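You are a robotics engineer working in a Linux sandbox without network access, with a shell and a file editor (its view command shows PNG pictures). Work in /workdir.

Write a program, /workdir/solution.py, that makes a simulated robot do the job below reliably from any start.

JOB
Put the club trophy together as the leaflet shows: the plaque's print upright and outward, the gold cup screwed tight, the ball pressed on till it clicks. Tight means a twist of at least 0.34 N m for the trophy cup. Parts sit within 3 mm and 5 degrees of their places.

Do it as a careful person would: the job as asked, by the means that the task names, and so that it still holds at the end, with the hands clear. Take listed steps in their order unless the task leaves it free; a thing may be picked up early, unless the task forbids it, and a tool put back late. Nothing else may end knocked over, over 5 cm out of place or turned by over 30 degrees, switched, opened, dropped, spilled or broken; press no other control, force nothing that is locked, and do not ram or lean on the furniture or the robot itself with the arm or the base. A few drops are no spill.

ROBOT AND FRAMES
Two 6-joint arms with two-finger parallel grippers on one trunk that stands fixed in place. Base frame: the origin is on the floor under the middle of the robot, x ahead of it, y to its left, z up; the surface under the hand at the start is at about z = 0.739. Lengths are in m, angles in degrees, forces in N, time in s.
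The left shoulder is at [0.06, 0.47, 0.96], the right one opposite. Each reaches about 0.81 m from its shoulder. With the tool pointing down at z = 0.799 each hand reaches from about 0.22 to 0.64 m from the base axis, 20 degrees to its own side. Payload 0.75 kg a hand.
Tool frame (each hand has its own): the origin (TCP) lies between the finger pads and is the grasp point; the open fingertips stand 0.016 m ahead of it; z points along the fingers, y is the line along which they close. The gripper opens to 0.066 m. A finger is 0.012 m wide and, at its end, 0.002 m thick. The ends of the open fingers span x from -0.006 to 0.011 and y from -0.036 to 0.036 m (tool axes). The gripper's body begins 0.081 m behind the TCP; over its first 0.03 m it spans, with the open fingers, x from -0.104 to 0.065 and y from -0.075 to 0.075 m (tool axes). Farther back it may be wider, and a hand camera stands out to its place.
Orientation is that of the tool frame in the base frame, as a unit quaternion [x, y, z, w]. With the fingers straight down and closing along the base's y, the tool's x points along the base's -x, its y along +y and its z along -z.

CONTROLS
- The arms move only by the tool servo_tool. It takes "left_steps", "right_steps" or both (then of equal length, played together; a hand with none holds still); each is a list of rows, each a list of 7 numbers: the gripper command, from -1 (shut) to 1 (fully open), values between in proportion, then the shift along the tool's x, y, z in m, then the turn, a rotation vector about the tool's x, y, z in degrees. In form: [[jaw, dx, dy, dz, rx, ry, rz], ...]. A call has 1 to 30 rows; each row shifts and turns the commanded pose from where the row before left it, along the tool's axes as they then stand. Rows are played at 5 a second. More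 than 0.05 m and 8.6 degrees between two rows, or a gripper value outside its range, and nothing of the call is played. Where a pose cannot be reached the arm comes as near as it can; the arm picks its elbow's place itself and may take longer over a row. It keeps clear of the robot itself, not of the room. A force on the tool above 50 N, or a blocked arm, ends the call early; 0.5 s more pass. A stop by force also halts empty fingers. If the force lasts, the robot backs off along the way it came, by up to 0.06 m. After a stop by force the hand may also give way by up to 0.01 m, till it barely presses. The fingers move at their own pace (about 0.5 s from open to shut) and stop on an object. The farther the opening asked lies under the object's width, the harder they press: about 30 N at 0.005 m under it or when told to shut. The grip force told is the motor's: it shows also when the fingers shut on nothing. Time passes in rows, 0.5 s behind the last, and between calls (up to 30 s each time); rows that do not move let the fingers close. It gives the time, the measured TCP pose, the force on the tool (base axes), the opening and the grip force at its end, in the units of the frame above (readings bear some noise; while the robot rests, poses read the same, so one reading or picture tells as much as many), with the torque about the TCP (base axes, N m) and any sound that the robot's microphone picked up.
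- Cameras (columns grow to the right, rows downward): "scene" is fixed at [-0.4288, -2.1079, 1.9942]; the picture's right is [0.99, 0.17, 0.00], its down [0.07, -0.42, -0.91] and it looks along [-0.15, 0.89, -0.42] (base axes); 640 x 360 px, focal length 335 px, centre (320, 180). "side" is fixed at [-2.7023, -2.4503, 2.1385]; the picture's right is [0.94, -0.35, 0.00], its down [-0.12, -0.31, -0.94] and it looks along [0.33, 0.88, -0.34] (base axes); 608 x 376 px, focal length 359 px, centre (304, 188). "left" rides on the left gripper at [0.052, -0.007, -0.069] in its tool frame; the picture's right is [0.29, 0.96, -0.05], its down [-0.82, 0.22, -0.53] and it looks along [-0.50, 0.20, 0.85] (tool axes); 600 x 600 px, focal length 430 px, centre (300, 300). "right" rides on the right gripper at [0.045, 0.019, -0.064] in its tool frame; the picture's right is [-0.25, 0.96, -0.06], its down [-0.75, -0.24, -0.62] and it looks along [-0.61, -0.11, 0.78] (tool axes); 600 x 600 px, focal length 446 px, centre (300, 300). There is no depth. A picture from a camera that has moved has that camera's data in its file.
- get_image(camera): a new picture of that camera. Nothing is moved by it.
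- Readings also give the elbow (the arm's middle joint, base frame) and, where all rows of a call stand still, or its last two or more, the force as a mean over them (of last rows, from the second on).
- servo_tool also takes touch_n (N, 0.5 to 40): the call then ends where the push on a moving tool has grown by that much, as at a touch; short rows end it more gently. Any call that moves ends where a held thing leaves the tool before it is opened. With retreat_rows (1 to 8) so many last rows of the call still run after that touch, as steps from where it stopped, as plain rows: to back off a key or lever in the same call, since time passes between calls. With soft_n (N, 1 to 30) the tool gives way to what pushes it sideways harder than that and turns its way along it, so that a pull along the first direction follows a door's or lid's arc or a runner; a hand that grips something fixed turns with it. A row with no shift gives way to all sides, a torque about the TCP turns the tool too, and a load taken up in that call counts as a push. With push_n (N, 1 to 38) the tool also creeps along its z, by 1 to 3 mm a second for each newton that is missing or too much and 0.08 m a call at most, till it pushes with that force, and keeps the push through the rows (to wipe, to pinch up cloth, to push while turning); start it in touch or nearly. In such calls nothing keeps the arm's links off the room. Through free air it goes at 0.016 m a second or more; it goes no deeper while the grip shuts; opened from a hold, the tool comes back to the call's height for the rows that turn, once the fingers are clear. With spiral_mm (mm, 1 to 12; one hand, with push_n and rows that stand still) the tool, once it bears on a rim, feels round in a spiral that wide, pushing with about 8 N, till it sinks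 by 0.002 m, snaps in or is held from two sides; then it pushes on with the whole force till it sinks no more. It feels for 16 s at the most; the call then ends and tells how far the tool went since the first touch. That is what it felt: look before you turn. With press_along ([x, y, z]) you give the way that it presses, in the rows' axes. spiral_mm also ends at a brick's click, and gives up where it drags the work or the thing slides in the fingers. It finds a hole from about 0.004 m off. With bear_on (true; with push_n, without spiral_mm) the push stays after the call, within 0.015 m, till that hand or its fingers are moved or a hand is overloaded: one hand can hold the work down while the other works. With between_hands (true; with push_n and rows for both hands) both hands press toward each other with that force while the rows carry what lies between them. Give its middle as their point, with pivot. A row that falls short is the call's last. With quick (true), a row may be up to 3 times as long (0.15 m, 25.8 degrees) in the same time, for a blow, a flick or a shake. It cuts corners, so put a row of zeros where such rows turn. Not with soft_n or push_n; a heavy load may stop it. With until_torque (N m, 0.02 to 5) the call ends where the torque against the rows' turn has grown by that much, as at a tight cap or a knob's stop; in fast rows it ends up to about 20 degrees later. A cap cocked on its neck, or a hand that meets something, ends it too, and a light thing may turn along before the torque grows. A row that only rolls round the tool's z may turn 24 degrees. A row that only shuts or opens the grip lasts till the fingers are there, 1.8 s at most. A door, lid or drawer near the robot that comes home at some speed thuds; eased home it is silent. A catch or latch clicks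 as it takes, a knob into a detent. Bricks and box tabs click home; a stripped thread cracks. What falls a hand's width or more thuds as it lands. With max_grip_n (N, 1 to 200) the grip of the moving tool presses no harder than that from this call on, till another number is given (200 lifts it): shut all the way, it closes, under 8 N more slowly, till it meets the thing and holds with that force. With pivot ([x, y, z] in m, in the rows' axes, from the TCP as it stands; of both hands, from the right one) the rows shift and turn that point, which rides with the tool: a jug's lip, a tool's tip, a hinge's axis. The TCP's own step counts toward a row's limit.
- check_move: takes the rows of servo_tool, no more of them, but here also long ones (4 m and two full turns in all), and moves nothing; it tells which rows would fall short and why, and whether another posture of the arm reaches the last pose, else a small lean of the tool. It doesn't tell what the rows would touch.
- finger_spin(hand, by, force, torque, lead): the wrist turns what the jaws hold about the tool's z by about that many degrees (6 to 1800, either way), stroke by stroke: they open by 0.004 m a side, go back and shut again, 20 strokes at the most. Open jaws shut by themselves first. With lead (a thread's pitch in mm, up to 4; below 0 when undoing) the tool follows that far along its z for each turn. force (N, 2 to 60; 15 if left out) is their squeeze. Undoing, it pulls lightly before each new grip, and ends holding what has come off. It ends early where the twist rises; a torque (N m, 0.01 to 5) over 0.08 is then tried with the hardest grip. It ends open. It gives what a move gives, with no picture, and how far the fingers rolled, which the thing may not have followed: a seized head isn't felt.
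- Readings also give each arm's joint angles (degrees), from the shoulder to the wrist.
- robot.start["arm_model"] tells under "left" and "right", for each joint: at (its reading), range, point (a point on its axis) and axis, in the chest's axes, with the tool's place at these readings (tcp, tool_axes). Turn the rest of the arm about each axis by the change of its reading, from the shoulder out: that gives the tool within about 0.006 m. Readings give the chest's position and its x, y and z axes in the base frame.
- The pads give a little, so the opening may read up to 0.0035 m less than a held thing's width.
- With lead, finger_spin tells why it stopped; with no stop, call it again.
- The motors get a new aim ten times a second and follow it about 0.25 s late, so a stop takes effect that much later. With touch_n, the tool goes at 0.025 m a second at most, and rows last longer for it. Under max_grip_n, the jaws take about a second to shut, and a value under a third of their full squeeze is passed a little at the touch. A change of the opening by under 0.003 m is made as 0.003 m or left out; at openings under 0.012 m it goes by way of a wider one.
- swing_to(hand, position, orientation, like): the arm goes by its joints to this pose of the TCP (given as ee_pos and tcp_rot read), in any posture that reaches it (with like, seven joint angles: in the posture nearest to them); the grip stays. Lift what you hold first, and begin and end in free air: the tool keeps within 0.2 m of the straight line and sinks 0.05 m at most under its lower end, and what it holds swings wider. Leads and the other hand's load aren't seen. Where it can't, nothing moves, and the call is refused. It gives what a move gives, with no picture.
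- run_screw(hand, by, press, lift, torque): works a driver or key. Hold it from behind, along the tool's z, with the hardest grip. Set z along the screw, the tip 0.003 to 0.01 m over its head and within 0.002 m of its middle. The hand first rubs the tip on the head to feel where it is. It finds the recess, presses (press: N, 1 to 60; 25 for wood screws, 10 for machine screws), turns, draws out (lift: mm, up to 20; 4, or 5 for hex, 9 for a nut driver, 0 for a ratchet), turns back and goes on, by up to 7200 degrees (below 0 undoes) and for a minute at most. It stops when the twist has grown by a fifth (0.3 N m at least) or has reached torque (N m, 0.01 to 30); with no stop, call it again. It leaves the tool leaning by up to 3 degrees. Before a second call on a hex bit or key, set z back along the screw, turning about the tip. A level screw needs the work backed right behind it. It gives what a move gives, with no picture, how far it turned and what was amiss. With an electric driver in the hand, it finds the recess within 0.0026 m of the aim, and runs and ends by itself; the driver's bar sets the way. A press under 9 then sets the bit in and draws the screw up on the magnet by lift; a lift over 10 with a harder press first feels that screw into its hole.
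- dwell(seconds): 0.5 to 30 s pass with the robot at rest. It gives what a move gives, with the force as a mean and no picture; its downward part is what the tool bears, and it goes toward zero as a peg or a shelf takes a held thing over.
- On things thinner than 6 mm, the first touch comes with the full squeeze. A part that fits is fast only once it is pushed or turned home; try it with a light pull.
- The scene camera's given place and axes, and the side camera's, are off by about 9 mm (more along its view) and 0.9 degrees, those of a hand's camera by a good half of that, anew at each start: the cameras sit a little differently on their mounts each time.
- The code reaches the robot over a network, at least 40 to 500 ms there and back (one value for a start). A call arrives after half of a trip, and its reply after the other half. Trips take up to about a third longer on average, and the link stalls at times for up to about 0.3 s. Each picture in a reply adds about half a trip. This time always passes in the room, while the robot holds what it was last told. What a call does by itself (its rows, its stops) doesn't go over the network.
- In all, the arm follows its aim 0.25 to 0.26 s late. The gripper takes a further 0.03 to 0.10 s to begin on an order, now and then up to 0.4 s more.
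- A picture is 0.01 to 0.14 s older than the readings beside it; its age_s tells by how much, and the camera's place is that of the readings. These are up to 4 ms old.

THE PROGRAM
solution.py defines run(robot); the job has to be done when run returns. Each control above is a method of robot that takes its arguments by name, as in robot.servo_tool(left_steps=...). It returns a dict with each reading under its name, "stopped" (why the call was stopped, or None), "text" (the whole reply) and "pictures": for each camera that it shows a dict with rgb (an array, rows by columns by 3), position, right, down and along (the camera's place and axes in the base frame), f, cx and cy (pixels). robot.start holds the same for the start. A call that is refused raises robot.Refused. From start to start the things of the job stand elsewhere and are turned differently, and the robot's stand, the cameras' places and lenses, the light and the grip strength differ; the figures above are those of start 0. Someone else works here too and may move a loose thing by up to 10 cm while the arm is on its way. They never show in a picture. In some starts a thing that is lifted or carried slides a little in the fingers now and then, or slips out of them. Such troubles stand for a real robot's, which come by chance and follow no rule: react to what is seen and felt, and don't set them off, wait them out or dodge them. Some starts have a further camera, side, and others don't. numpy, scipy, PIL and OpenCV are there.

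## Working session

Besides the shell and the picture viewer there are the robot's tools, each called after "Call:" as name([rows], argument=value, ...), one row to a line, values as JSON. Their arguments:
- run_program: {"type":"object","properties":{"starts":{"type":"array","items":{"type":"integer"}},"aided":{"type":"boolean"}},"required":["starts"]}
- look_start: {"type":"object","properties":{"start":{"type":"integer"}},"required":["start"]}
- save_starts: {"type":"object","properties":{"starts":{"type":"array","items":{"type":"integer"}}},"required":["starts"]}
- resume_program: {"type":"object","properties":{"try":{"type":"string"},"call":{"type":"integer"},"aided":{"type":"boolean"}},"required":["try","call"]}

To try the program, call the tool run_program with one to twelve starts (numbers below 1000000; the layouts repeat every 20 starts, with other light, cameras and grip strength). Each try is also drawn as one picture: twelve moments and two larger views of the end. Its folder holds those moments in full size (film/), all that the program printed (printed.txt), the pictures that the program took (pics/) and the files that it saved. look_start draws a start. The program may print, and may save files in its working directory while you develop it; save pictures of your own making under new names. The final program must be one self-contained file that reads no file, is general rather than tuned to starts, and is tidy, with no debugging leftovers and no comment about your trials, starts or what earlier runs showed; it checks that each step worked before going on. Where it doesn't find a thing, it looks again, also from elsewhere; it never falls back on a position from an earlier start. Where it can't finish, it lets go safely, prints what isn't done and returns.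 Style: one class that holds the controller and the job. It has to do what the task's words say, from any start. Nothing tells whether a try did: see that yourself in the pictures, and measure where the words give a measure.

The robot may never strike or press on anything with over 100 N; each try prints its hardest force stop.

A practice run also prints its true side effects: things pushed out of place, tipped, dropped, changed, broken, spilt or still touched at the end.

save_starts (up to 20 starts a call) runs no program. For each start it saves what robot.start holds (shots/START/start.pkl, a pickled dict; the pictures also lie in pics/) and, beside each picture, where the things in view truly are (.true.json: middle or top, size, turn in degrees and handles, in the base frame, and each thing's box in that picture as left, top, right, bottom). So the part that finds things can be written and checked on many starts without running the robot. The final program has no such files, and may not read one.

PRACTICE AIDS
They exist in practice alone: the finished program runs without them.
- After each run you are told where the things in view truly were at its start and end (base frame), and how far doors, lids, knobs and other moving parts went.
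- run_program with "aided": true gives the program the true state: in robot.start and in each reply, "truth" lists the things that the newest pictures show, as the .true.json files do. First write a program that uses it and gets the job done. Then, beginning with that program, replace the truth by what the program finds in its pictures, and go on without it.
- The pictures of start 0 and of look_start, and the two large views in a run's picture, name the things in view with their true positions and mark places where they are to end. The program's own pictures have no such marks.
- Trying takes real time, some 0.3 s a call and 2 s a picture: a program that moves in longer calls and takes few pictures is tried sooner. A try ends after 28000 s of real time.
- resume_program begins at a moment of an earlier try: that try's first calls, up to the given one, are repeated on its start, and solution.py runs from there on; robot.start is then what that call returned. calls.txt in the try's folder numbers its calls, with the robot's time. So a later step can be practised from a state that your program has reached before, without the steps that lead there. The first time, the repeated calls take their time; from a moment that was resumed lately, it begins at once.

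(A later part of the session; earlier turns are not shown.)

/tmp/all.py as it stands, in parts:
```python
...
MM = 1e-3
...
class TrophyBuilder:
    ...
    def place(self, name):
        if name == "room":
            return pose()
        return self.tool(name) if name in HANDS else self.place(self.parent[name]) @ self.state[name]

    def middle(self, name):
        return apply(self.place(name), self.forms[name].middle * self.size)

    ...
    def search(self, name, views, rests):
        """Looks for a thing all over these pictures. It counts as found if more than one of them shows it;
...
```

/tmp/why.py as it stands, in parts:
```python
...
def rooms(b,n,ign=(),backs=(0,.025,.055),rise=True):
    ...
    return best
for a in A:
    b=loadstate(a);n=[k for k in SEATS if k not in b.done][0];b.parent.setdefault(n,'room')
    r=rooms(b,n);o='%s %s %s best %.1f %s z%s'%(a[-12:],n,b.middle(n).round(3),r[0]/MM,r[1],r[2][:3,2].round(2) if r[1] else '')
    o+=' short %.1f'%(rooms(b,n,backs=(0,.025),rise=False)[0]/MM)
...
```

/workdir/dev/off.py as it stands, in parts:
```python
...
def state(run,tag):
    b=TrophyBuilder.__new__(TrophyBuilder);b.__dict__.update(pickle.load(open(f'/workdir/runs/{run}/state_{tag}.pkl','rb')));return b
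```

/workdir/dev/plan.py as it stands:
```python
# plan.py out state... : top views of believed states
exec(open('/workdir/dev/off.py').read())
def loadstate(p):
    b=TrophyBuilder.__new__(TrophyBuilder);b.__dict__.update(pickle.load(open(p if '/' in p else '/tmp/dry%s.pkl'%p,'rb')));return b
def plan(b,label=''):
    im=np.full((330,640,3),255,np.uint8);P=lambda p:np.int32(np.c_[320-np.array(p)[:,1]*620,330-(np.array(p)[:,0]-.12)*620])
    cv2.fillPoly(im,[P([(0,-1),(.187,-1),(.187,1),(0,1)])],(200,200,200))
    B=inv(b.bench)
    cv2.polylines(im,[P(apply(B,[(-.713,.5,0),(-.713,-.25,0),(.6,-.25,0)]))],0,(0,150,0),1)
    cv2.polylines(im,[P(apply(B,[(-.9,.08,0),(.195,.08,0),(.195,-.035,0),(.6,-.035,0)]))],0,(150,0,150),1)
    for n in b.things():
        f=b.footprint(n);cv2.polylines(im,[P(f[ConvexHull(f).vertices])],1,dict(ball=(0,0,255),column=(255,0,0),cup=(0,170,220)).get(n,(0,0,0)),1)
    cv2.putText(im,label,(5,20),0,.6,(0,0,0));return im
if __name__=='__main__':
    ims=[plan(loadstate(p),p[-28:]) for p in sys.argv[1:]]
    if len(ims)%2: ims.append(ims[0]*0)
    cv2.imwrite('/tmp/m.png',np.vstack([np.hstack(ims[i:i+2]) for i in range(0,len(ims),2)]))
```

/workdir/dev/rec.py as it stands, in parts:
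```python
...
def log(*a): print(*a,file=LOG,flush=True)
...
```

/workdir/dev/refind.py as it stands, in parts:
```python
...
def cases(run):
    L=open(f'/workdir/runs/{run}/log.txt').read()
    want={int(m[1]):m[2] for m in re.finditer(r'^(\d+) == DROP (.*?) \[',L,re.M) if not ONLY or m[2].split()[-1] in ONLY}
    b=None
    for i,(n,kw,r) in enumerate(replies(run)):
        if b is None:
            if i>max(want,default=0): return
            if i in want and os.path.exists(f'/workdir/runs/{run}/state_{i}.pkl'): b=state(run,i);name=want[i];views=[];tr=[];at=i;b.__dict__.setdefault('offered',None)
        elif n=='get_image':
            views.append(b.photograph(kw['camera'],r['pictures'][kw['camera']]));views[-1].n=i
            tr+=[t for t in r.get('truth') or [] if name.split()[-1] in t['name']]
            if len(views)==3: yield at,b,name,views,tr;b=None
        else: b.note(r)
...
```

Call:
run_program(starts=[20,22,25,29,32,34,35,37], aided=true)

```text
start 20: the program ran to its end; ended at 422 s after 168 calls; force stops 0; side effects: tr plaque was dropped, not set down; picture: runs/027_start20/film.png
truly, at the start (base frame, m): trophy base middle [0.543, 0.0, 0.798], turned -161.0 degrees; model cue middle [0.555, -0.18, 0.826], turned -86.0 degrees; model cue middle [0.559, -0.233, 0.826], turned -86.0 degrees; trophy column middle [0.395, 0.108, 0.768], turned 140.0 degrees; marble disc middle [0.466, 0.137, 0.745], turned 81.0 degrees; plaque middle [0.427, -0.211, 0.768], turned -86.0 degrees; trophy cup middle [0.538, 0.235, 0.768], turned 8.0 degrees; ball finial middle [0.424, -0.089, 0.753], turned 99.0 degrees; trophy leaflet middle [0.709, 0.254, 0.867], turned -87.0 degrees
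truly, at the end (base frame, m): trophy base middle [0.395, -0.087, 0.798], turned -158.0 degrees; trophy column middle [0.395, 0.108, 0.768], turned 140.0 degrees; marble disc middle [0.466, 0.137, 0.745], turned 81.0 degrees; plaque middle [0.484, -0.166, 0.743], turned -103.0 degrees; trophy cup middle [0.538, 0.235, 0.768], turned 8.0 degrees; ball finial middle [0.403, -0.311, 0.753], turned 122.0 degrees
plaque: the plaque isn't where it was
plaque: no hand can take the plaque
plaque: no hand can take the plaque
plaque: no hand can take the plaque
plaque: no hand can take the plaque
plaque: no hand can take the plaque
plaque: no hand can take the plaque
plaque: no hand can take the plaque
plaque: no hand can take the plaque
plaque: no hand can take the plaque
plaque: no hand can take the plaque
plaque: no hand can take the plaque
plaque: no hand can take the plaque
plaque: no hand can take the plaque
plaque: no hand can take the plaque
plaque: no hand can take the plaque
plaque: no hand can take the plaque
plaque: no hand can take the plaque
plaque: no hand can take the plaque
plaque: no hand can take the plaque
plaque: no hand can take the plaque
plaque: no hand can take the plaque
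plaque: no hand can take the plaque
Not done: plaque, column, disc, cup, ball, first cue, second cue

start 22: the program ran to its end; ended at 374 s after 177 calls; force stops 0; side effects: none; picture: runs/027_start22/film.png
truly, at the start (base frame, m): trophy base middle [0.458, 0.028, 0.805], turned 176.0 degrees; model cue middle [0.505, -0.126, 0.836], turned -85.0 degrees; model cue middle [0.51, -0.185, 0.836], turned -85.0 degrees; trophy column middle [0.323, 0.04, 0.772], turned -84.0 degrees; marble disc middle [0.48, 0.216, 0.746], turned -178.0 degrees; plaque middle [0.378, -0.165, 0.772], turned -85.0 degrees; trophy cup middle [0.33, 0.298, 0.772], turned 8.0 degrees; ball finial middle [0.322, -0.105, 0.76], turned 125.0 degrees; trophy leaflet middle [0.66, 0.315, 0.863], turned -85.0 degrees; wiring chart middle [0.693, -0.135, 0.863], turned 95.0 degrees
truly, at the end (base frame, m): trophy base middle [0.344, -0.031, 0.805], turned -177.0 degrees; model cue middle [0.505, -0.126, 0.836], turned -85.0 degrees; model cue middle [0.51, -0.185, 0.836], turned -85.0 degrees; trophy column middle [0.324, 0.16, 0.772], turned -79.0 degrees; marble disc middle [0.48, 0.216, 0.746], turned -178.0 degrees; plaque middle [0.438, -0.121, 0.745], turned -112.0 degrees; trophy cup middle [0.33, 0.298, 0.772], turned 8.0 degrees; ball finial middle [0.371, -0.271, 0.755], turned 60.0 degrees
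plaque: the plaque isn't where it was
plaque: the plaque isn't where it was
plaque: no hand can take the plaque
plaque: no hand can take the plaque
plaque: no hand can take the plaque
plaque: no hand can take the plaque
plaque: no hand can take the plaque
plaque: no hand can take the plaque
plaque: no hand can take the plaque
plaque: no hand can take the plaque
plaque: no hand can take the plaque
plaque: no hand can take the plaque
plaque: no hand can take the plaque
plaque: no hand can take the plaque
plaque: no hand can take the plaque
plaque: no hand can take the plaque
plaque: no hand can take the plaque
plaque: no hand can take the plaque
plaque: no hand can take the plaque
plaque: no hand can take the plaque
plaque: no hand can take the plaque
plaque: no hand can take the plaque
plaque: no hand can take the plaque
Not done: plaque, column, disc, cup, ball, first cue, second cue

start 25: the program ran to its end; ended at 2187 s after 901 calls; force stops 0; side effects: tr cue1 on the floor; picture: runs/027_start25/film.png
truly, at the start (base frame, m): trophy base middle [0.383, 0.1, 0.812], turned -37.0 degrees; model cue middle [0.421, -0.096, 0.843], turned -83.0 degrees; model cue middle [0.428, -0.155, 0.843], turned -83.0 degrees; marble disc middle [0.319, 0.328, 0.753], turned 6.0 degrees; plaque middle [0.296, -0.14, 0.779], turned -83.0 degrees; trophy cup middle [0.255, 0.203, 0.779], turned 32.0 degrees; trophy leaflet middle [0.562, 0.35, 0.876], turned -80.0 degrees; wiring chart middle [0.609, -0.098, 0.876], turned 97.0 degrees
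truly, at the end (base frame, m): trophy base middle [0.349, 0.058, 0.812], turned -42.0 degrees; model cue middle [0.363, 0.092, 0.877], turned 105.0 degrees; marble disc middle [0.342, 0.05, 0.86], turned -124.0 degrees; plaque middle [0.308, 0.012, 0.779], turned -42.0 degrees; trophy cup middle [0.342, 0.051, 0.898], turned 173.0 degrees; ball finial middle [0.342, 0.051, 0.943], turned 171.0 degrees; trophy leaflet middle [0.562, 0.35, 0.876], turned -80.0 degrees
plaque: the plaque isn't where it was
column: the column isn't where it was
column: no hand can take the column
column: no hand can take the column
column: no hand can take the column
column: no hand can take the column
column: no hand can take the column
column: no hand can take the column
column: no hand can take the column
column: no hand can take the column
disc: the disc isn't where it was
cup: the cup isn't where it was
ball: the ball isn't where it was
first cue: the first cue isn't where it was
first cue: the left arm can't reach
second cue: the second cue isn't where it was
second cue: the second cue isn't where it was
second cue: no hand can take the second cue
second cue: no hand can take the second cue
can't find the second cue
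Not done: second cue

start 29: the program ran to its end; ended at 1483 s after 703 calls; force stops 0; side effects: none; picture: runs/027_start29/film.png
truly, at the start (base frame, m): trophy base middle [0.37, -0.088, 0.801], turned -107.0 degrees; model cue middle [0.387, -0.251, 0.831], turned -95.0 degrees; model cue middle [0.381, -0.309, 0.831], turned -95.0 degrees; trophy column middle [0.375, 0.095, 0.767], turned -71.0 degrees; marble disc middle [0.247, -0.025, 0.742], turned 91.0 degrees; plaque middle [0.255, -0.267, 0.767], turned -95.0 degrees; trophy cup middle [0.403, 0.26, 0.767], turned 153.0 degrees; ball finial middle [0.342, -0.195, 0.756], turned 109.0 degrees; wiring chart middle [0.57, -0.292, 0.86], turned 85.0 degrees; trophy leaflet middle [0.611, 0.134, 0.86], turned -94.0 degrees
truly, at the end (base frame, m): trophy base middle [0.371, -0.087, 0.801], turned -108.0 degrees; model cue middle [0.408, -0.086, 0.864], turned 18.0 degrees; model cue middle [0.418, -0.114, 0.864], turned 111.0 degrees; trophy column middle [0.362, -0.084, 0.809], turned 116.0 degrees; marble disc middle [0.362, -0.084, 0.847], turned 2.0 degrees; plaque middle [0.313, -0.068, 0.767], turned -108.0 degrees; trophy cup middle [0.362, -0.083, 0.885], turned 168.0 degrees; ball finial middle [0.361, -0.084, 0.93], turned -124.0 degrees; wiring chart middle [0.585, -0.287, 0.86], turned 82.0 degrees
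plaque: the plaque isn't where it was
column: the column isn't where it was
disc: the disc isn't where it was
cup: the cup isn't where it was
ball: the ball isn't where it was
first cue: the first cue isn't where it was
second cue: the second cue isn't where it was
second cue: no hand can take the second cue
second cue: no hand can take the second cue
second cue: no hand can take the second cue
second cue: no hand can take the second cue
second cue: the right arm didn't get there: stopped in row 28 (right hand): the arm was blocked (hand on something outside); the commanded pose is now the measured one
second cue: the second cue isn't where it was
The trophy is put together.

start 32: the program ran to its end; ended at 1728 s after 696 calls; force stops 0; side effects: none; picture: runs/027_start32/film.png
truly, at the start (base frame, m): trophy base middle [0.409, -0.019, 0.81], turned 157.0 degrees; model cue middle [0.502, -0.259, 0.838], turned -92.0 degrees; model cue middle [0.5, -0.314, 0.838], turned -92.0 degrees; trophy column middle [0.52, 0.164, 0.779], turned -118.0 degrees; marble disc middle [0.377, 0.239, 0.755], turned -141.0 degrees; plaque middle [0.371, -0.279, 0.779], turned -92.0 degrees; trophy cup middle [0.439, 0.142, 0.779], turned -141.0 degrees; ball finial middle [0.321, -0.301, 0.763], turned -72.0 degrees; trophy leaflet middle [0.707, 0.143, 0.884], turned -92.0 degrees; wiring chart middle [0.687, -0.286, 0.884], turned 88.0 degrees
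truly, at the end (base frame, m): trophy base middle [0.364, -0.096, 0.81], turned 158.0 degrees; model cue middle [0.362, -0.13, 0.87], turned -166.0 degrees; model cue middle [0.334, -0.138, 0.87], turned 128.0 degrees; trophy column middle [0.367, -0.087, 0.819], turned 27.0 degrees; marble disc middle [0.367, -0.087, 0.854], turned 146.0 degrees; plaque middle [0.385, -0.042, 0.779], turned 158.0 degrees; trophy cup middle [0.367, -0.087, 0.89], turned -73.0 degrees; ball finial middle [0.367, -0.087, 0.932], turned 177.0 degrees
plaque: the plaque isn't where it was
plaque: no hand can take the plaque
plaque: no hand can take the plaque
column: the column isn't where it was
disc: the disc isn't where it was
cup: the cup isn't where it was
ball: the ball isn't where it was
first cue: the first cue isn't where it was
second cue: the second cue isn't where it was
second cue: no hand can take the second cue
second cue: no hand can take the second cue
The trophy is put together.

start 34: the program ran to its end; ended at 281 s after 116 calls; force stops 0; side effects: none; picture: runs/027_start34/film.png
truly, at the start (base frame, m): trophy base middle [0.362, -0.022, 0.801], turned 15.0 degrees; model cue middle [0.421, -0.255, 0.828], turned -91.0 degrees; model cue middle [0.421, -0.308, 0.828], turned -91.0 degrees; trophy column middle [0.242, 0.314, 0.771], turned 77.0 degrees; marble disc middle [0.424, 0.226, 0.747], turned -100.0 degrees; plaque middle [0.291, -0.276, 0.771], turned -91.0 degrees; trophy cup middle [0.407, 0.096, 0.771], turned 137.0 degrees; ball finial middle [0.379, -0.294, 0.76], turned 24.0 degrees; trophy leaflet middle [0.62, 0.146, 0.868], turned -91.0 degrees; wiring chart middle [0.607, -0.275, 0.868], turned 89.0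 degrees
truly, at the end (base frame, m): trophy base middle [0.325, -0.034, 0.801], turned 10.0 degrees; model cue middle [0.421, -0.255, 0.828], turned -91.0 degrees; model cue middle [0.421, -0.308, 0.828], turned -91.0 degrees; marble disc middle [0.424, 0.226, 0.747], turned -100.0 degrees; plaque middle [0.225, -0.261, 0.746], turned -68.0 degrees; trophy cup middle [0.407, 0.096, 0.771], turned 137.0 degrees; ball finial middle [0.379, -0.294, 0.76], turned 24.0 degrees
plaque: the plaque isn't where it was
plaque: no hand can take the plaque
plaque: no hand can take the plaque
plaque: no hand can take the plaque
plaque: no hand can take the plaque
plaque: no hand can take the plaque
plaque: no hand can take the plaque
plaque: no hand can take the plaque
plaque: no hand can take the plaque
plaque: no hand can take the plaque
plaque: no hand can take the plaque
plaque: no hand can take the plaque
plaque: no hand can take the plaque
plaque: no hand can take the plaque
plaque: no hand can take the plaque
plaque: no hand can take the plaque
plaque: no hand can take the plaque
plaque: no hand can take the plaque
plaque: no hand can take the plaque
plaque: no hand can take the plaque
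plaque: no hand can take the plaque
plaque: no hand can take the plaque
plaque: no hand can take the plaque
Not done: plaque, column, disc, cup, ball, first cue, second cue

start 35: the program ran to its end; ended at 460 s after 155 calls; force stops 0; side effects: none; picture: runs/027_start35/film.png
truly, at the start (base frame, m): trophy base middle [0.277, -0.082, 0.796], turned 166.0 degrees; model cue middle [0.384, -0.241, 0.826], turned -94.0 degrees; model cue middle [0.38, -0.299, 0.826], turned -94.0 degrees; trophy column middle [0.352, 0.187, 0.763], turned -89.0 degrees; marble disc middle [0.353, 0.288, 0.737], turned 101.0 degrees; plaque middle [0.253, -0.26, 0.763], turned -94.0 degrees; trophy cup middle [0.331, 0.039, 0.763], turned 30.0 degrees; ball finial middle [0.274, -0.324, 0.751], turned 173.0 degrees; trophy leaflet middle [0.601, 0.152, 0.867], turned -94.0 degrees; wiring chart middle [0.569, -0.277, 0.867], turned 86.0 degrees
truly, at the end (base frame, m): trophy base middle [0.299, -0.077, 0.796], turned 165.0 degrees; model cue middle [0.384, -0.241, 0.826], turned -94.0 degrees; model cue middle [0.38, -0.299, 0.826], turned -94.0 degrees; trophy column middle [0.352, 0.187, 0.763], turned -89.0 degrees; marble disc middle [0.353, 0.288, 0.737], turned 101.0 degrees; plaque middle [0.197, -0.264, 0.736], turned 88.0 degrees; trophy cup middle [0.276, 0.117, 0.755], turned -3.0 degrees; ball finial middle [0.274, -0.324, 0.751], turned 173.0 degrees; wiring chart middle [0.569, -0.277, 0.867], turned 86.0 degrees
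base: the cup isn't where it was
plaque: the plaque isn't where it was
plaque: no hand can take the plaque
plaque: no hand can take the plaque
plaque: no hand can take the plaque
plaque: no hand can take the plaque
plaque: no hand can take the plaque
plaque: no hand can take the plaque
plaque: no hand can take the plaque
plaque: no hand can take the plaque
plaque: no hand can take the plaque
plaque: no hand can take the plaque
Not done: plaque, column, disc, cup, ball, first cue, second cue

start 37: the program ran to its end; ended at 1860 s after 838 calls; force stops 0; side effects: tr column was dropped, not set down; tr cup was dropped, not set down; picture: runs/027_start37/film.png
truly, at the start (base frame, m): trophy base middle [0.471, 0.066, 0.797], turned -72.0 degrees; model cue middle [0.526, -0.082, 0.824], turned -85.0 degrees; model cue middle [0.53, -0.134, 0.824], turned -85.0 degrees; trophy column middle [0.481, 0.266, 0.767], turned -135.0 degrees; marble disc middle [0.345, 0.23, 0.743], turned -176.0 degrees; plaque middle [0.398, -0.116, 0.767], turned -85.0 degrees; trophy cup middle [0.33, 0.091, 0.767], turned 125.0 degrees; ball finial middle [0.47, -0.099, 0.752], turned 100.0 degrees; trophy leaflet middle [0.697, 0.356, 0.862], turned -85.0 degrees; wiring chart middle [0.713, -0.083, 0.862], turned 95.0 degrees
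truly, at the end (base frame, m): trophy base middle [0.367, 0.053, 0.797], turned -60.0 degrees; model cue middle [0.389, 0.078, 0.855], turned -162.0 degrees; model cue middle [0.415, 0.068, 0.855], turned 107.0 degrees; trophy column middle [0.36, 0.048, 0.805], turned 93.0 degrees; marble disc middle [0.36, 0.048, 0.84], turned 178.0 degrees; plaque middle [0.319, 0.025, 0.767], turned -60.0 degrees; trophy cup middle [0.359, 0.048, 0.875], turned 100.0 degrees; ball finial middle [0.359, 0.048, 0.915], turned -170.0 degrees
plaque: the plaque isn't where it was
column: the column isn't where it was
disc: the disc isn't where it was
cup: the cup isn't where it was
cup: there is no place to set the cup down
cup: there is no place to set the cup down
cup: there is no place to set the cup down
cup: there is no place to set the cup down
ball: the ball isn't where it was
first cue: the first cue isn't where it was
second cue: the second cue isn't where it was
The trophy is put together.
```

```bash
cd /workdir; cat > /tmp/t.py <<'EOF'
import sys;sys.argv=sys.argv[:1]
src=open('/tmp/why.py').read();exec(src[:src.index("for a in A")])
import re
ims=[]
for st,n in ((20,'plaque'),(22,'plaque'),(34,'plaque'),(35,'plaque'),(32,'plaque'),(25,'column'),(29,'second cue'),(32,'second cue'),(25,'second cue')):
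    run='027_start%d'%st;c=re.search(r'^(\d+) XX.*no hand can take the '+n,open(f'/workdir/runs/{run}/log.txt').read(),re.M)[1]
    b=state(run,c);b.parent.setdefault(n,'room');b.daring=0;pickle.dump(b.__dict__,open('/tmp/tight_%d%s.pkl'%(st,n[:3]),'wb'))
    ims.append(plan(b,'%d %s %s'%(st,n,c))[:,200:620]);r=rooms(b,n)
    print(st,n,c,'h %.1f'%((b.middle(n)[2]-b.table)/MM),'n',b.place(n)[2,:3],'best %.1f'%(r[0]/MM),r[1],r[2][:3,2] if r[1] else '')
cv2.imwrite('/tmp/m.png',np.vstack([np.hstack(ims[i:i+3]) for i in range(0,9,3)]))
EOF
python /tmp/t.py
```

```text
20 plaque 125 h 4.8 n [-0.02  1.   -0.08] best 5.4 right [ 0.45  0.05 -0.89]
22 plaque 135 h 4.8 n [-0.03  1.   -0.07] best 5.0 right [ 0.2   0.61 -0.76]
34 plaque 73 h 4.5 n [0.   0.99 0.1 ] best 20.4 right [-0.27 -0.43 -0.86]
35 plaque 92 h 8.1 n [ 0.   -1.   -0.07] best 12.9 right [-0.44  0.02 -0.9 ]
32 plaque 102 h 2.5 n [ 0.01 -1.   -0.  ] best 13.8 right [ 0.33  0.48 -0.81]
25 column 138 h 21.5 n [-1.    0.   -0.01] best -5.8 left [-0.48  0.13 -0.87]
29 second cue 630 h 5.4 n [-1.   -0.01  0.  ] best -6.2 right [ 0.16  0.3  -0.94]
32 second cue 656 h 12.6 n [-0.98  0.2  -0.01] best -4.6 right [ 0.77 -0.03 -0.64]
25 second cue 810 h 1.4 n [-1.    0.07  0.01] best -12.9 right [ 0.76  0.08 -0.64]
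```

View /tmp/m.png

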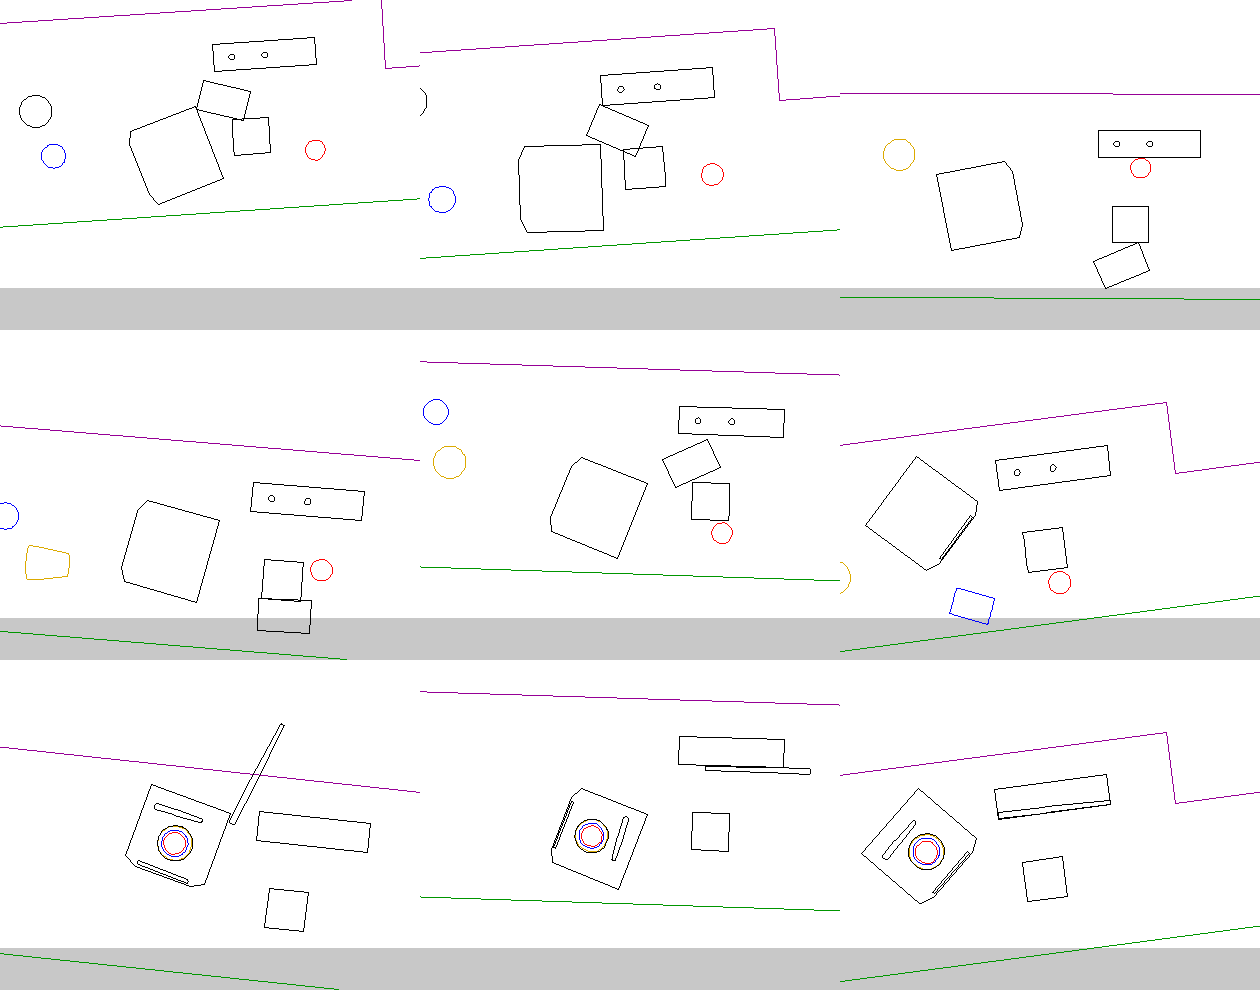

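```bash
cd /workdir && grep -B9 -A4 "was blocked" runs/027_start29/log.txt | cut -c1-140 | head -16; echo; grep -B2 -A1 "no place" runs/027_start37/log.txt | grep -v identify | cut -c1-130 | tail -7; sed -n '/no place/,/insert/p' runs/027_start37/log.txt | grep "== pick\|== put" | cut -c1-110; echo; grep -B5 -A1 "can't reach" runs/027_start25/log.txt | cut -c1-150; grep -B3 -A4 "left the tool" runs/027_start35/log.txt | cut -c1-130
```

```text
645 look right  sec(0.4 s0.78 d1.0) 
646  glide [-0.0 -1.1 0.6 | -0.2 0.2 0.3] F [-4.5, -2.8, 2.1] gap 20.5 
647 look right  sec(0.3 s0.82 d0.4) 
648  settle 1 [0.3 0.3 -3.8 | -0.8 -0.4 -0.2] -> [0.6 0.5 0.3 | -0.6 -0.3 0.3]
649  glide [-0.4 -0.1 -0.2 | -0.1 0.1 -0.1] F [-4.1, -2.7, 2.3] gap 20.5 
650  glide [0.2 0.2 2.1 | 0.0 0.0 -0.0] F [-4.7, -4.3, 5.5] gap 20.8 
652  glide [0.1 -0.2 -1.9 | -0.1 0.0 -0.1] F [-1.2, -0.4, -2.9] gap 9.0 [23.5 -2.2 -11.9 | -56.8 7.5 0.0]
653 look right  sec(0.3 s0.76 d0.8) second cue [22.7 -1.8 -12.4 | -56.8 7.5 0.0]
653 == insert right second cue t 1352 cpu 167
  >> 654 servo_tool ['stopped in row 28 (right hand): the arm was blocked (hand on something outside); the commanded pose is now the measure
656 XX insert RuntimeError("the right arm didn't get there: stopped in row 28 (right hand): the arm was blocked (hand on something outside);
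656 XX RuntimeError("the second cue isn't where it was") < lose
  >> 658 servo_tool ['heard: thud']
664 == identify second cue t 1377 cpu 168
664 == found? second cue room [ 422. -238.  737.] [-0.61  0.8  -0.04]

384 == found? cup room [462. 231. 766.] [ 0.02  0.   -1.  ]
384 XX RuntimeError('there is no place to set the cup down') < fetch relay
384 XX RuntimeError('there is no place to set the cup down') < fetch relay
390 == found? cup room [462. 231. 766.] [ 0. -0. -1.]
390 XX RuntimeError('there is no place to set the cup down') < fetch relay
390 XX RuntimeError('there is no place to set the cup down') < fetch relay
396 == pick cup left cost 3.4 tilt 130 [-0.  1. 45.] at [462. 231. 766.] up -1.00 t 932 cpu 137
408 == put_down left cup t 958 cpu 138
420 == pick cup left cost 0.4 tilt 50 [ 1. -0. 50.] at [452. 240. 758.] up 0.17 t 985 cpu 138

617 look right  bas(0.2 s0.68 d0.7) col(0.6 s0.61 d0.4) dis(0.5 s0.70 d0.3) cup(0.8 s0.55 d0.3) bal(0.7 s0.81 d0.6) fir(-0.8 s0.13 d0.0) first cue [1.
620 look right  col(0.3 s0.72 d0.4) dis(-0.7 s0.33 d0.0) cup(0.9 s0.64 d0.5) bal(0.6 s0.86 d0.5) fir(0.8 s0.75 d27.3!) first cue [53.1 -27.9 62.3 | -1
621  glide [-6.9 7.7 -22.9 | 4.2 4.1 -0.0] F [-5.9, 5.6, -1.1] gap 5.3 [-18.1 2.7 9.3 | 0.5 5.8 -0.0]
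631  settle 10 [-8.5 -16.2 -21.5 | -5.4 2.4 0.0] -> [-0.5 -1.5 -5.9 | -0.8 0.3 0.3]
632 look right  fir(0.8 s0.69 d5.4!) first cue [7.6 -13.3 28.9 | -5.6 -3.9 0.0]
632 XX insert RuntimeError("the left arm can't reach") < glide glide
632 == hand_over left first cue t 1254 cpu 151
56  glide [1.1 -1.2 -0.4 | -0.2 -0.2 0.1] F [2.3, -2.8, -4.2] gap 53.0 [-0.2 -109.6 -78.1 | 0.2 0.4 -0.0]
57 look left  cup(0.8 s0.81 d0.5) cup [0.3 -109.3 -78.2 | 0.5 0.2 -0.0]
57 == put_down left cup t 143 cpu 58
  >> 58 servo_tool ['stopped in row 8 (left hand): the held thing left the tool; the commanded pose is now the measured one']
60 XX put_down RuntimeError("the cup isn't where it was") < _travel travel follow command lose
67 == identify cup t 161 cpu 60
67 == found? cup room [276. 116. 753.] [0.06 0.99 0.15]
69 look right  pla(0.8 s0.81 d1.1) 
```

```bash
cd /workdir && ls && wc -l src/*.py
```

```text
dev
old
pics
runs
shots
solution.py
src
start0
    95 src/a_geom.py
   147 src/b_shapes.py
   187 src/c_parts.py
   230 src/d_vision.py
    97 src/e_arm.py
   159 src/f_belief.py
   328 src/g_seeing.py
   183 src/h_moving.py
   279 src/i_handling.py
   309 src/j_job.py
     2 src/k_run.py
  2016 total
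```

```bash
cd /workdir && cat src/i_handling.py
```

```text
    # ------------------------------------------------------------ planning grips

    def grips(self, family):
        """A family of grips as poses of the tool in the part's frame."""
        return scaled(family.poses, self.size) @ shift(z=-family.pads)

    def opening(self, width):
        return min(width * self.size + 0.013, FULL_GAP)

    def goal(self, name):
        return self.place(SEATS[name].host) @ scaled(SEATS[name].pose, self.size)

    def rise(self, name, seated):
        """The shift that lifts a part free."""
        if not seated:
            return shift(z=0.04)
        depth = (ROD_TOP - BLOCK_TOP) * MM if name == "column" else SEATS[name].depth
        return pose(p=self.goal(name)[:3, 2] * (depth * self.size + 0.022))

    def tip_height(self, tool, gap):
        tips = np.array(list(itertools.product((-0.005, 0.006), (-gap / 2, gap / 2), [0.016])))
        return apply(tool, tips)[..., 2].min(-1) - self.table

    def handling(self, hand, name, T, grips, width, seated=False, step=10):
        """For each grip, the least cost of taking or leaving a part at T, and the tool's pose for it."""
        spins = UPRIGHT if name == "plaque" else about_z(np.arange(0, 360, step) + np.degrees(np.arctan2(T[2, 1], T[2, 0])))
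        tools = T @ spins[:, None] @ grips
        tools = shift(z=np.clip(2.5 * MM - self.tip_height(tools, self.opening(width)), 0, 5 * MM)) @ tools
        stations = [tools @ shift(z=-back) for back in (0, 0.025, 0.055)] + [self.rise(name, seated) @ tools]
        cost = self.effort(hand, stations, self.opening(width), (name, OTHER[hand])) + 1 + tools[..., 2, 2]
        return cost.min(0), tools[cost.argmin(0), np.arange(len(grips))]

    def leaving(self, hand, name, T, seated=False):
        """The cost and the tool's pose for leaving the held part at T."""
        cost, tools = self.handling(hand, name, T, inv(self.state[name])[None], self.widths[hand], seated)
        return cost[0], tools[0]

    def options(self, name, T, seated=False, step=10):
        """All grips of both hands on a part that lies at T: what they cost there, and how to take them."""
        costs, plans = [], []
        for hand, family in itertools.product(HANDS, KINDS[name].grips):
            cost, tools = self.handling(hand, name, T, self.grips(family), family.width, seated, step)
            costs.extend(cost + family.prices / 2)
            plans += [Record(hand=hand, grip=grip, width=family.width) for grip in inv(T) @ tools]
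        return np.array(costs), plans

    def footprint(self, name):
        return self.skeleton(name)[:, :2]

    def free_spots(self, name):
        """Free places on the table for a part, the handiest first."""
        spots = np.array(list(itertools.product(np.arange(0.25, 0.55, 0.04), np.arange(-0.4, 0.41, 0.04))))
        taken = [self.footprint(other) for other in self.things() if other != name]
        taken += [self.footprint("base") + share * (self.site - self.rod()[:2, 3]) for share in (0.5, 1)]
        room = cdist(spots, np.vstack(taken)).min(1) - self.forms[name].radius
        along, behind, _ = apply(self.bench, np.c_[spots, np.full(len(spots), self.table)]).T
        reach = cdist(spots, [SHOULDER[hand][:2, 3] for hand in HANDS if self.held(OTHER[hand]) != name]).min(1)
        cost = norm(spots - self.middle(name)[:2], axis=1) + np.abs(reach - 0.38) + 0.2 * ramp(room, 0.05, 0)
        return [spots[i] for i in cost.argsort() if room[i] > 0.005 and -0.58 < along[i] < 0.12 and TABLE_EDGE + 0.06 < behind[i] < 0]

    def relay(self, name, cost_of):
        """The best pose on the table at which to leave a part for a new grip. cost_of tells what getting there costs,
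        from that pose and the costs of the grips there."""
        best, onward = (np.inf, None), self.options(name, self.goal(name), True)[0] if self.done else 0
        for rank, spot in enumerate(self.free_spots(name)[:25]):
            for T in shift(*spot, self.table) @ scaled(RELAYS[name], self.size):
                there = self.options(name, T, step=30)[0]
                cost = 0.3 * rank + cost_of(T, there) + min((there + onward).min(), 2 * DETOUR)
                best = min(best, (cost, T), key=lambda option: option[0])
            if best[0] < 2.5 * (rank + 1):
                break
        if best[1] is None:
            raise RuntimeError(f"there is no place to set the {name} down")
        return best[1]

    # ------------------------------------------------------------ handling parts

    def grasped(self, hand):
        width = self.widths[hand] * self.size
        return max(0.8 * width - 3 * MM, 0.35 * width) < self.gap(hand) < width + 4 * MM

    def approach(self, hand, name, grip, gap):
        """Brings the open fingers to a grip, looking at the thing again on the way."""
        self.travel(hand, self.place(name) @ grip @ shift(z=-0.055))
        self.set_jaws(hand, FULL_GAP)
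        self.require(self.look(hand, *self.bearers(name), name), name)
        self.jaws[hand] = gap
        self.glide(hand, self.place(name) @ grip @ shift(z=-0.025))
        self.require(self.look(hand, name), name)
        self.settle(hand, self.place(name) @ grip @ shift(z=-0.022), PADS, 1.5 * MM)
        self.glide(hand, self.place(name) @ grip @ shift(z=-0.002), 0.005)
        height = self.tip_height(self.place(name) @ grip, gap)
        if height < 4 * MM and self.forms[name].half.min() < 7 * MM:
            self.glide(hand, shift(z=-height - MM) @ self.place(name) @ grip, 2 * MM, TOUCH)
        else:
            self.settle(hand, self.place(name) @ grip, PADS, 1.1 * MM)

    def grasp(self, hand, name, grip, width):
        self.approach(hand, name, grip, self.opening(width))
        self.widths[hand] = width
        self.set_jaws(hand, 0)
        if not self.grasped(hand):
            self.withdraw(hand)
            self.unsettle(name)
            raise RuntimeError(f"the fingers missed the {name}")
        self.attach(name, hand)
        self.loosen(name, spread((1, 2, 1), (2, 3, 3)), PADS)
        self.assume(lambda: (self.state[name] @ grip @ PADS)[1:2, 3], [MM * (0.4 if width == KINDS[name].grips[0].width else 3)])

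    def pick(self, name, plan):
        rise = self.rise(name, self.parent[name] != "room")
        self.park(OTHER[plan.hand])
        self.grasp(plan.hand, name, plan.grip, plan.width)
        self.offered = None
        self.glide(plan.hand, rise @ self.tool(plan.hand), 0.006, TOUCH)
        self.check_hold(plan.hand, name)

    def check_hold(self, hand, name):
        if not self.grasped(hand):
            self.lose(name)
        self.unsettle(name, 0.3)
        return self.look(hand, name)

    def withdraw(self, hand):
        self.set_jaws(hand, self.opening(self.widths[hand]))
        self.glide(hand, self.tool(hand) @ shift(z=-0.05), force=TOUCH)

    def release(self, hand, name, parent):
        self.attach(name, parent)
        self.unsettle(name, 0.5)
        self.withdraw(hand)

    def over(self, name, T, height):
        """The tool's pose that holds a part height above T, along T's axis; a round part keeps its spin."""
        here = self.place(name)
        R = T[:3, :3] if name == "plaque" else rot_between(here[:3, 2], T[:3, 2]) @ here[:3, :3]
        return pose(R, apply(T, height * EZ)) @ inv(self.state[name])

    def touch_down(self, hand, T):
        """Lowers the tool to about T, till the table takes the load."""
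        for height in np.arange(4, -7, -2) * MM:
            self.glide(hand, shift(z=height) @ T, 2 * MM, TOUCH)
            if self.reply[hand + "_contact_force"][2] > 7:
                break

    def put_down(self, hand, name):
        T = self.relay(name, lambda there, _: self.leaving(hand, name, there)[0])
        self.park(OTHER[hand])
        self.travel(hand, self.rise(name, False) @ self.leaving(hand, name, T)[1])
        self.check_hold(hand, name)
        self.glide(hand, shift(z=8 * MM) @ self.over(name, T, 0))
        self.touch_down(hand, self.over(name, T, 0))
        self.release(hand, name, "room")
        if name == "ball":
            self.forms[name] = GLOBE
        self.require(self.look(hand, name), name)

    def present(self, hand, name, tools, prices):
        """Holds a part up so that the other hand can take one of these tool poses in the part's frame; gives that one."""
        places = self.random.uniform((0.22, -0.15, 0.1), (0.45, 0.15, 0.3), (4000, 3)) + self.table * EZ
        poses = pose(Rotation.random(len(places), self.random).as_matrix(), places)
        own = poses @ inv(self.state[name])
        cost = self.effort(hand, [own, own @ shift(z=-0.05)], FULL_GAP, [OTHER[hand]], 0.05, 1) + 4 * places[:, 2]
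        best = cost.argsort()[:400]
        stations = [poses[best, None] @ tools @ shift(z=-back) for back in (0, 0.055)]
        cost = cost[best, None] + prices + self.effort(OTHER[hand], stations, FULL_GAP, [hand], 0.05, 1)
        if not np.isfinite(cost).any():
            raise RuntimeError(f"the other hand can't get to the {name}")
        i, j = np.unravel_index(cost.argmin(), cost.shape)
        self.park(OTHER[hand])
        self.travel(hand, own[best[i]])
        self.check_hold(hand, name)
        return tools[j]

    def crowding(self, hand, name, tools):
        """What it costs that the other hand comes near this one at these tool poses in the held part's frame."""
        own, others = (hand_spheres(FULL_GAP, self.state[h, "mount"][:3, 3]) for h in (hand, OTHER[hand]))
        room = np.array([(cdist(apply(self.state[name] @ T, others[:, :3]), own[:, :3]) - own[:, 3] - others[:, 3:]).min()
                         for T in tools])
        return np.where(room > 6 * MM, 3 * ramp(room, 0.03, 0) ** 2, np.inf)

    def show_print(self, hand):
        """Holds the plaque up to the other hand's camera."""
        cameras = [pose(p=BLANK.middle) @ about_x(-90) @ about_z(around) @ about_y(slant) @ shift(z=-0.22) @ about_z(roll)
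                   for around in range(0, 360, 90) for slant in (20, 40) for roll in range(0, 360, 60)]
        tools = cameras @ inv(self.state[OTHER[hand], "mount"])
        tool = self.present(hand, "plaque", tools, self.crowding(hand, "plaque", tools))
        self.travel(OTHER[hand], self.place("plaque") @ tool)
        self.set_jaws(OTHER[hand], FULL_GAP)
        self.read_print(self.look(OTHER[hand], "plaque"))

    def hand_over(self, giver, name):
        taker, family = OTHER[giver], KINDS[name].grips[0]
        grips = self.grips(family)
        onward = self.handling(taker, name, self.goal(name), grips, family.width, seated=True)[0]
        prices = family.prices + np.minimum(onward, DETOUR) + self.crowding(giver, name, grips)
        self.grasp(taker, name, self.present(giver, name, grips, prices), family.width)
        self.withdraw(giver)
        self.park(giver)
        self.check_hold(taker, name)

    def misfit(self, name):
        """How far a part's end is beside the axis of its seat, and how far the part is from home along that axis."""
        T = inv(self.goal(name)) @ self.place(name)
        return norm(apply(T, SEATS[name].tip * self.size * EZ)[:2]), T[2, 3]

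    def height(self, name):
        return self.misfit(name)[1]

    def watch(self, name, earlier):
        """The free hand looks at the held part and at the mouth of its seat from the side."""
        mouth = apply(self.goal(name), self.size * (SEATS[name].tip + SEATS[name].depth + 4 * MM) * EZ)
        points = np.vstack([self.corners(name), mouth + directions(40) * (0.03, 0.03, 0)])
        view = self.look(self.go_and_see(points, (0.19, 0.24, 0.3, 0.38), (28, 15, 42, 56), [name], earlier), *self.done, name)
        if sum(view.seen[other] for other in self.done) < -0.4:
            self.require(self.inspect("base"), "base")
        return view

    def insert(self, hand, name):
        """Brings the held part over its seat, lines it up by both cameras, lowers it as far as it goes and lets go."""
        seat, helper = SEATS[name], OTHER[hand]
        depth, proud = seat.depth * self.size, seat.proud * self.size

        def lower(height, stride, force=TOUCH):
            self.glide(hand, self.over(name, self.goal(name), height), stride, force)

        def line_up():
            tip = self.state[name] @ shift(z=seat.tip * self.size)
            self.settle(hand, self.over(name, self.goal(name), depth + 4 * MM), tip, seat.tolerance)

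        def in_line():
            self.look(helper, seat.host, name)
            return self.misfit(name)[0] < 4 * MM

        def feel_round(radius):
            a = np.linspace(0, 4 * np.pi, 20)
            r = radius * np.sin(a / 4) ** 0.5
            circle = self.goal(name) @ shift(r * np.cos(a), r * np.sin(a))
            tools = np.array([self.over(name, T, self.height(name) - 6 * MM) for T in circle])
            self.follow(hand, self.solve(hand, tools), TOUCH)

        def enter(radius):
            lower(depth + 7 * MM, 5 * MM, None)
            line_up()
            if not in_line():
                return False
            line_up()
            lower(depth - 6 * MM, 2 * MM)
            if self.height(name) > depth - 3 * MM:
                feel_round(radius)
                self.check_hold(hand, name)
            return in_line() and self.height(name) < depth - 3 * MM

        def sink():
            for _ in range(5):
                before = self.height(name)
                lower(max(before - 14 * MM, proud - 2 * MM), 3 * MM)
                if self.height(name) < proud + 1.5 * MM or self.misfit(name)[0] > 5 * MM:
                    break
                if self.height(name) > before - 1 * MM:
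                    feel_round(0.8 * MM)
            return in_line()

        self.park(helper)
        self.travel(hand, self.rise(name, True) @ self.leaving(hand, name, self.goal(name), seated=True)[1])
        self.offered = name
        views = [self.check_hold(hand, name)]
        views.append(self.watch(name, views))
        for attempt in range(4):
            views.append(self.watch(name, views))
            if self.forms[name] is GLOBE:
                raise RuntimeError("the ball has turned in the fingers")
            if enter((1.2 + 0.4 * attempt) * MM) and sink():
                self.release(hand, name, seat.host)
                return
            out = self.goal(name)[:3, 2] * (depth + 20 * MM - self.height(name))
            self.glide(hand, pose(p=out) @ self.tool(hand), 5 * MM, TOUCH)
            self.check_hold(hand, name)
        raise RuntimeError(f"the {name} doesn't go in")
```

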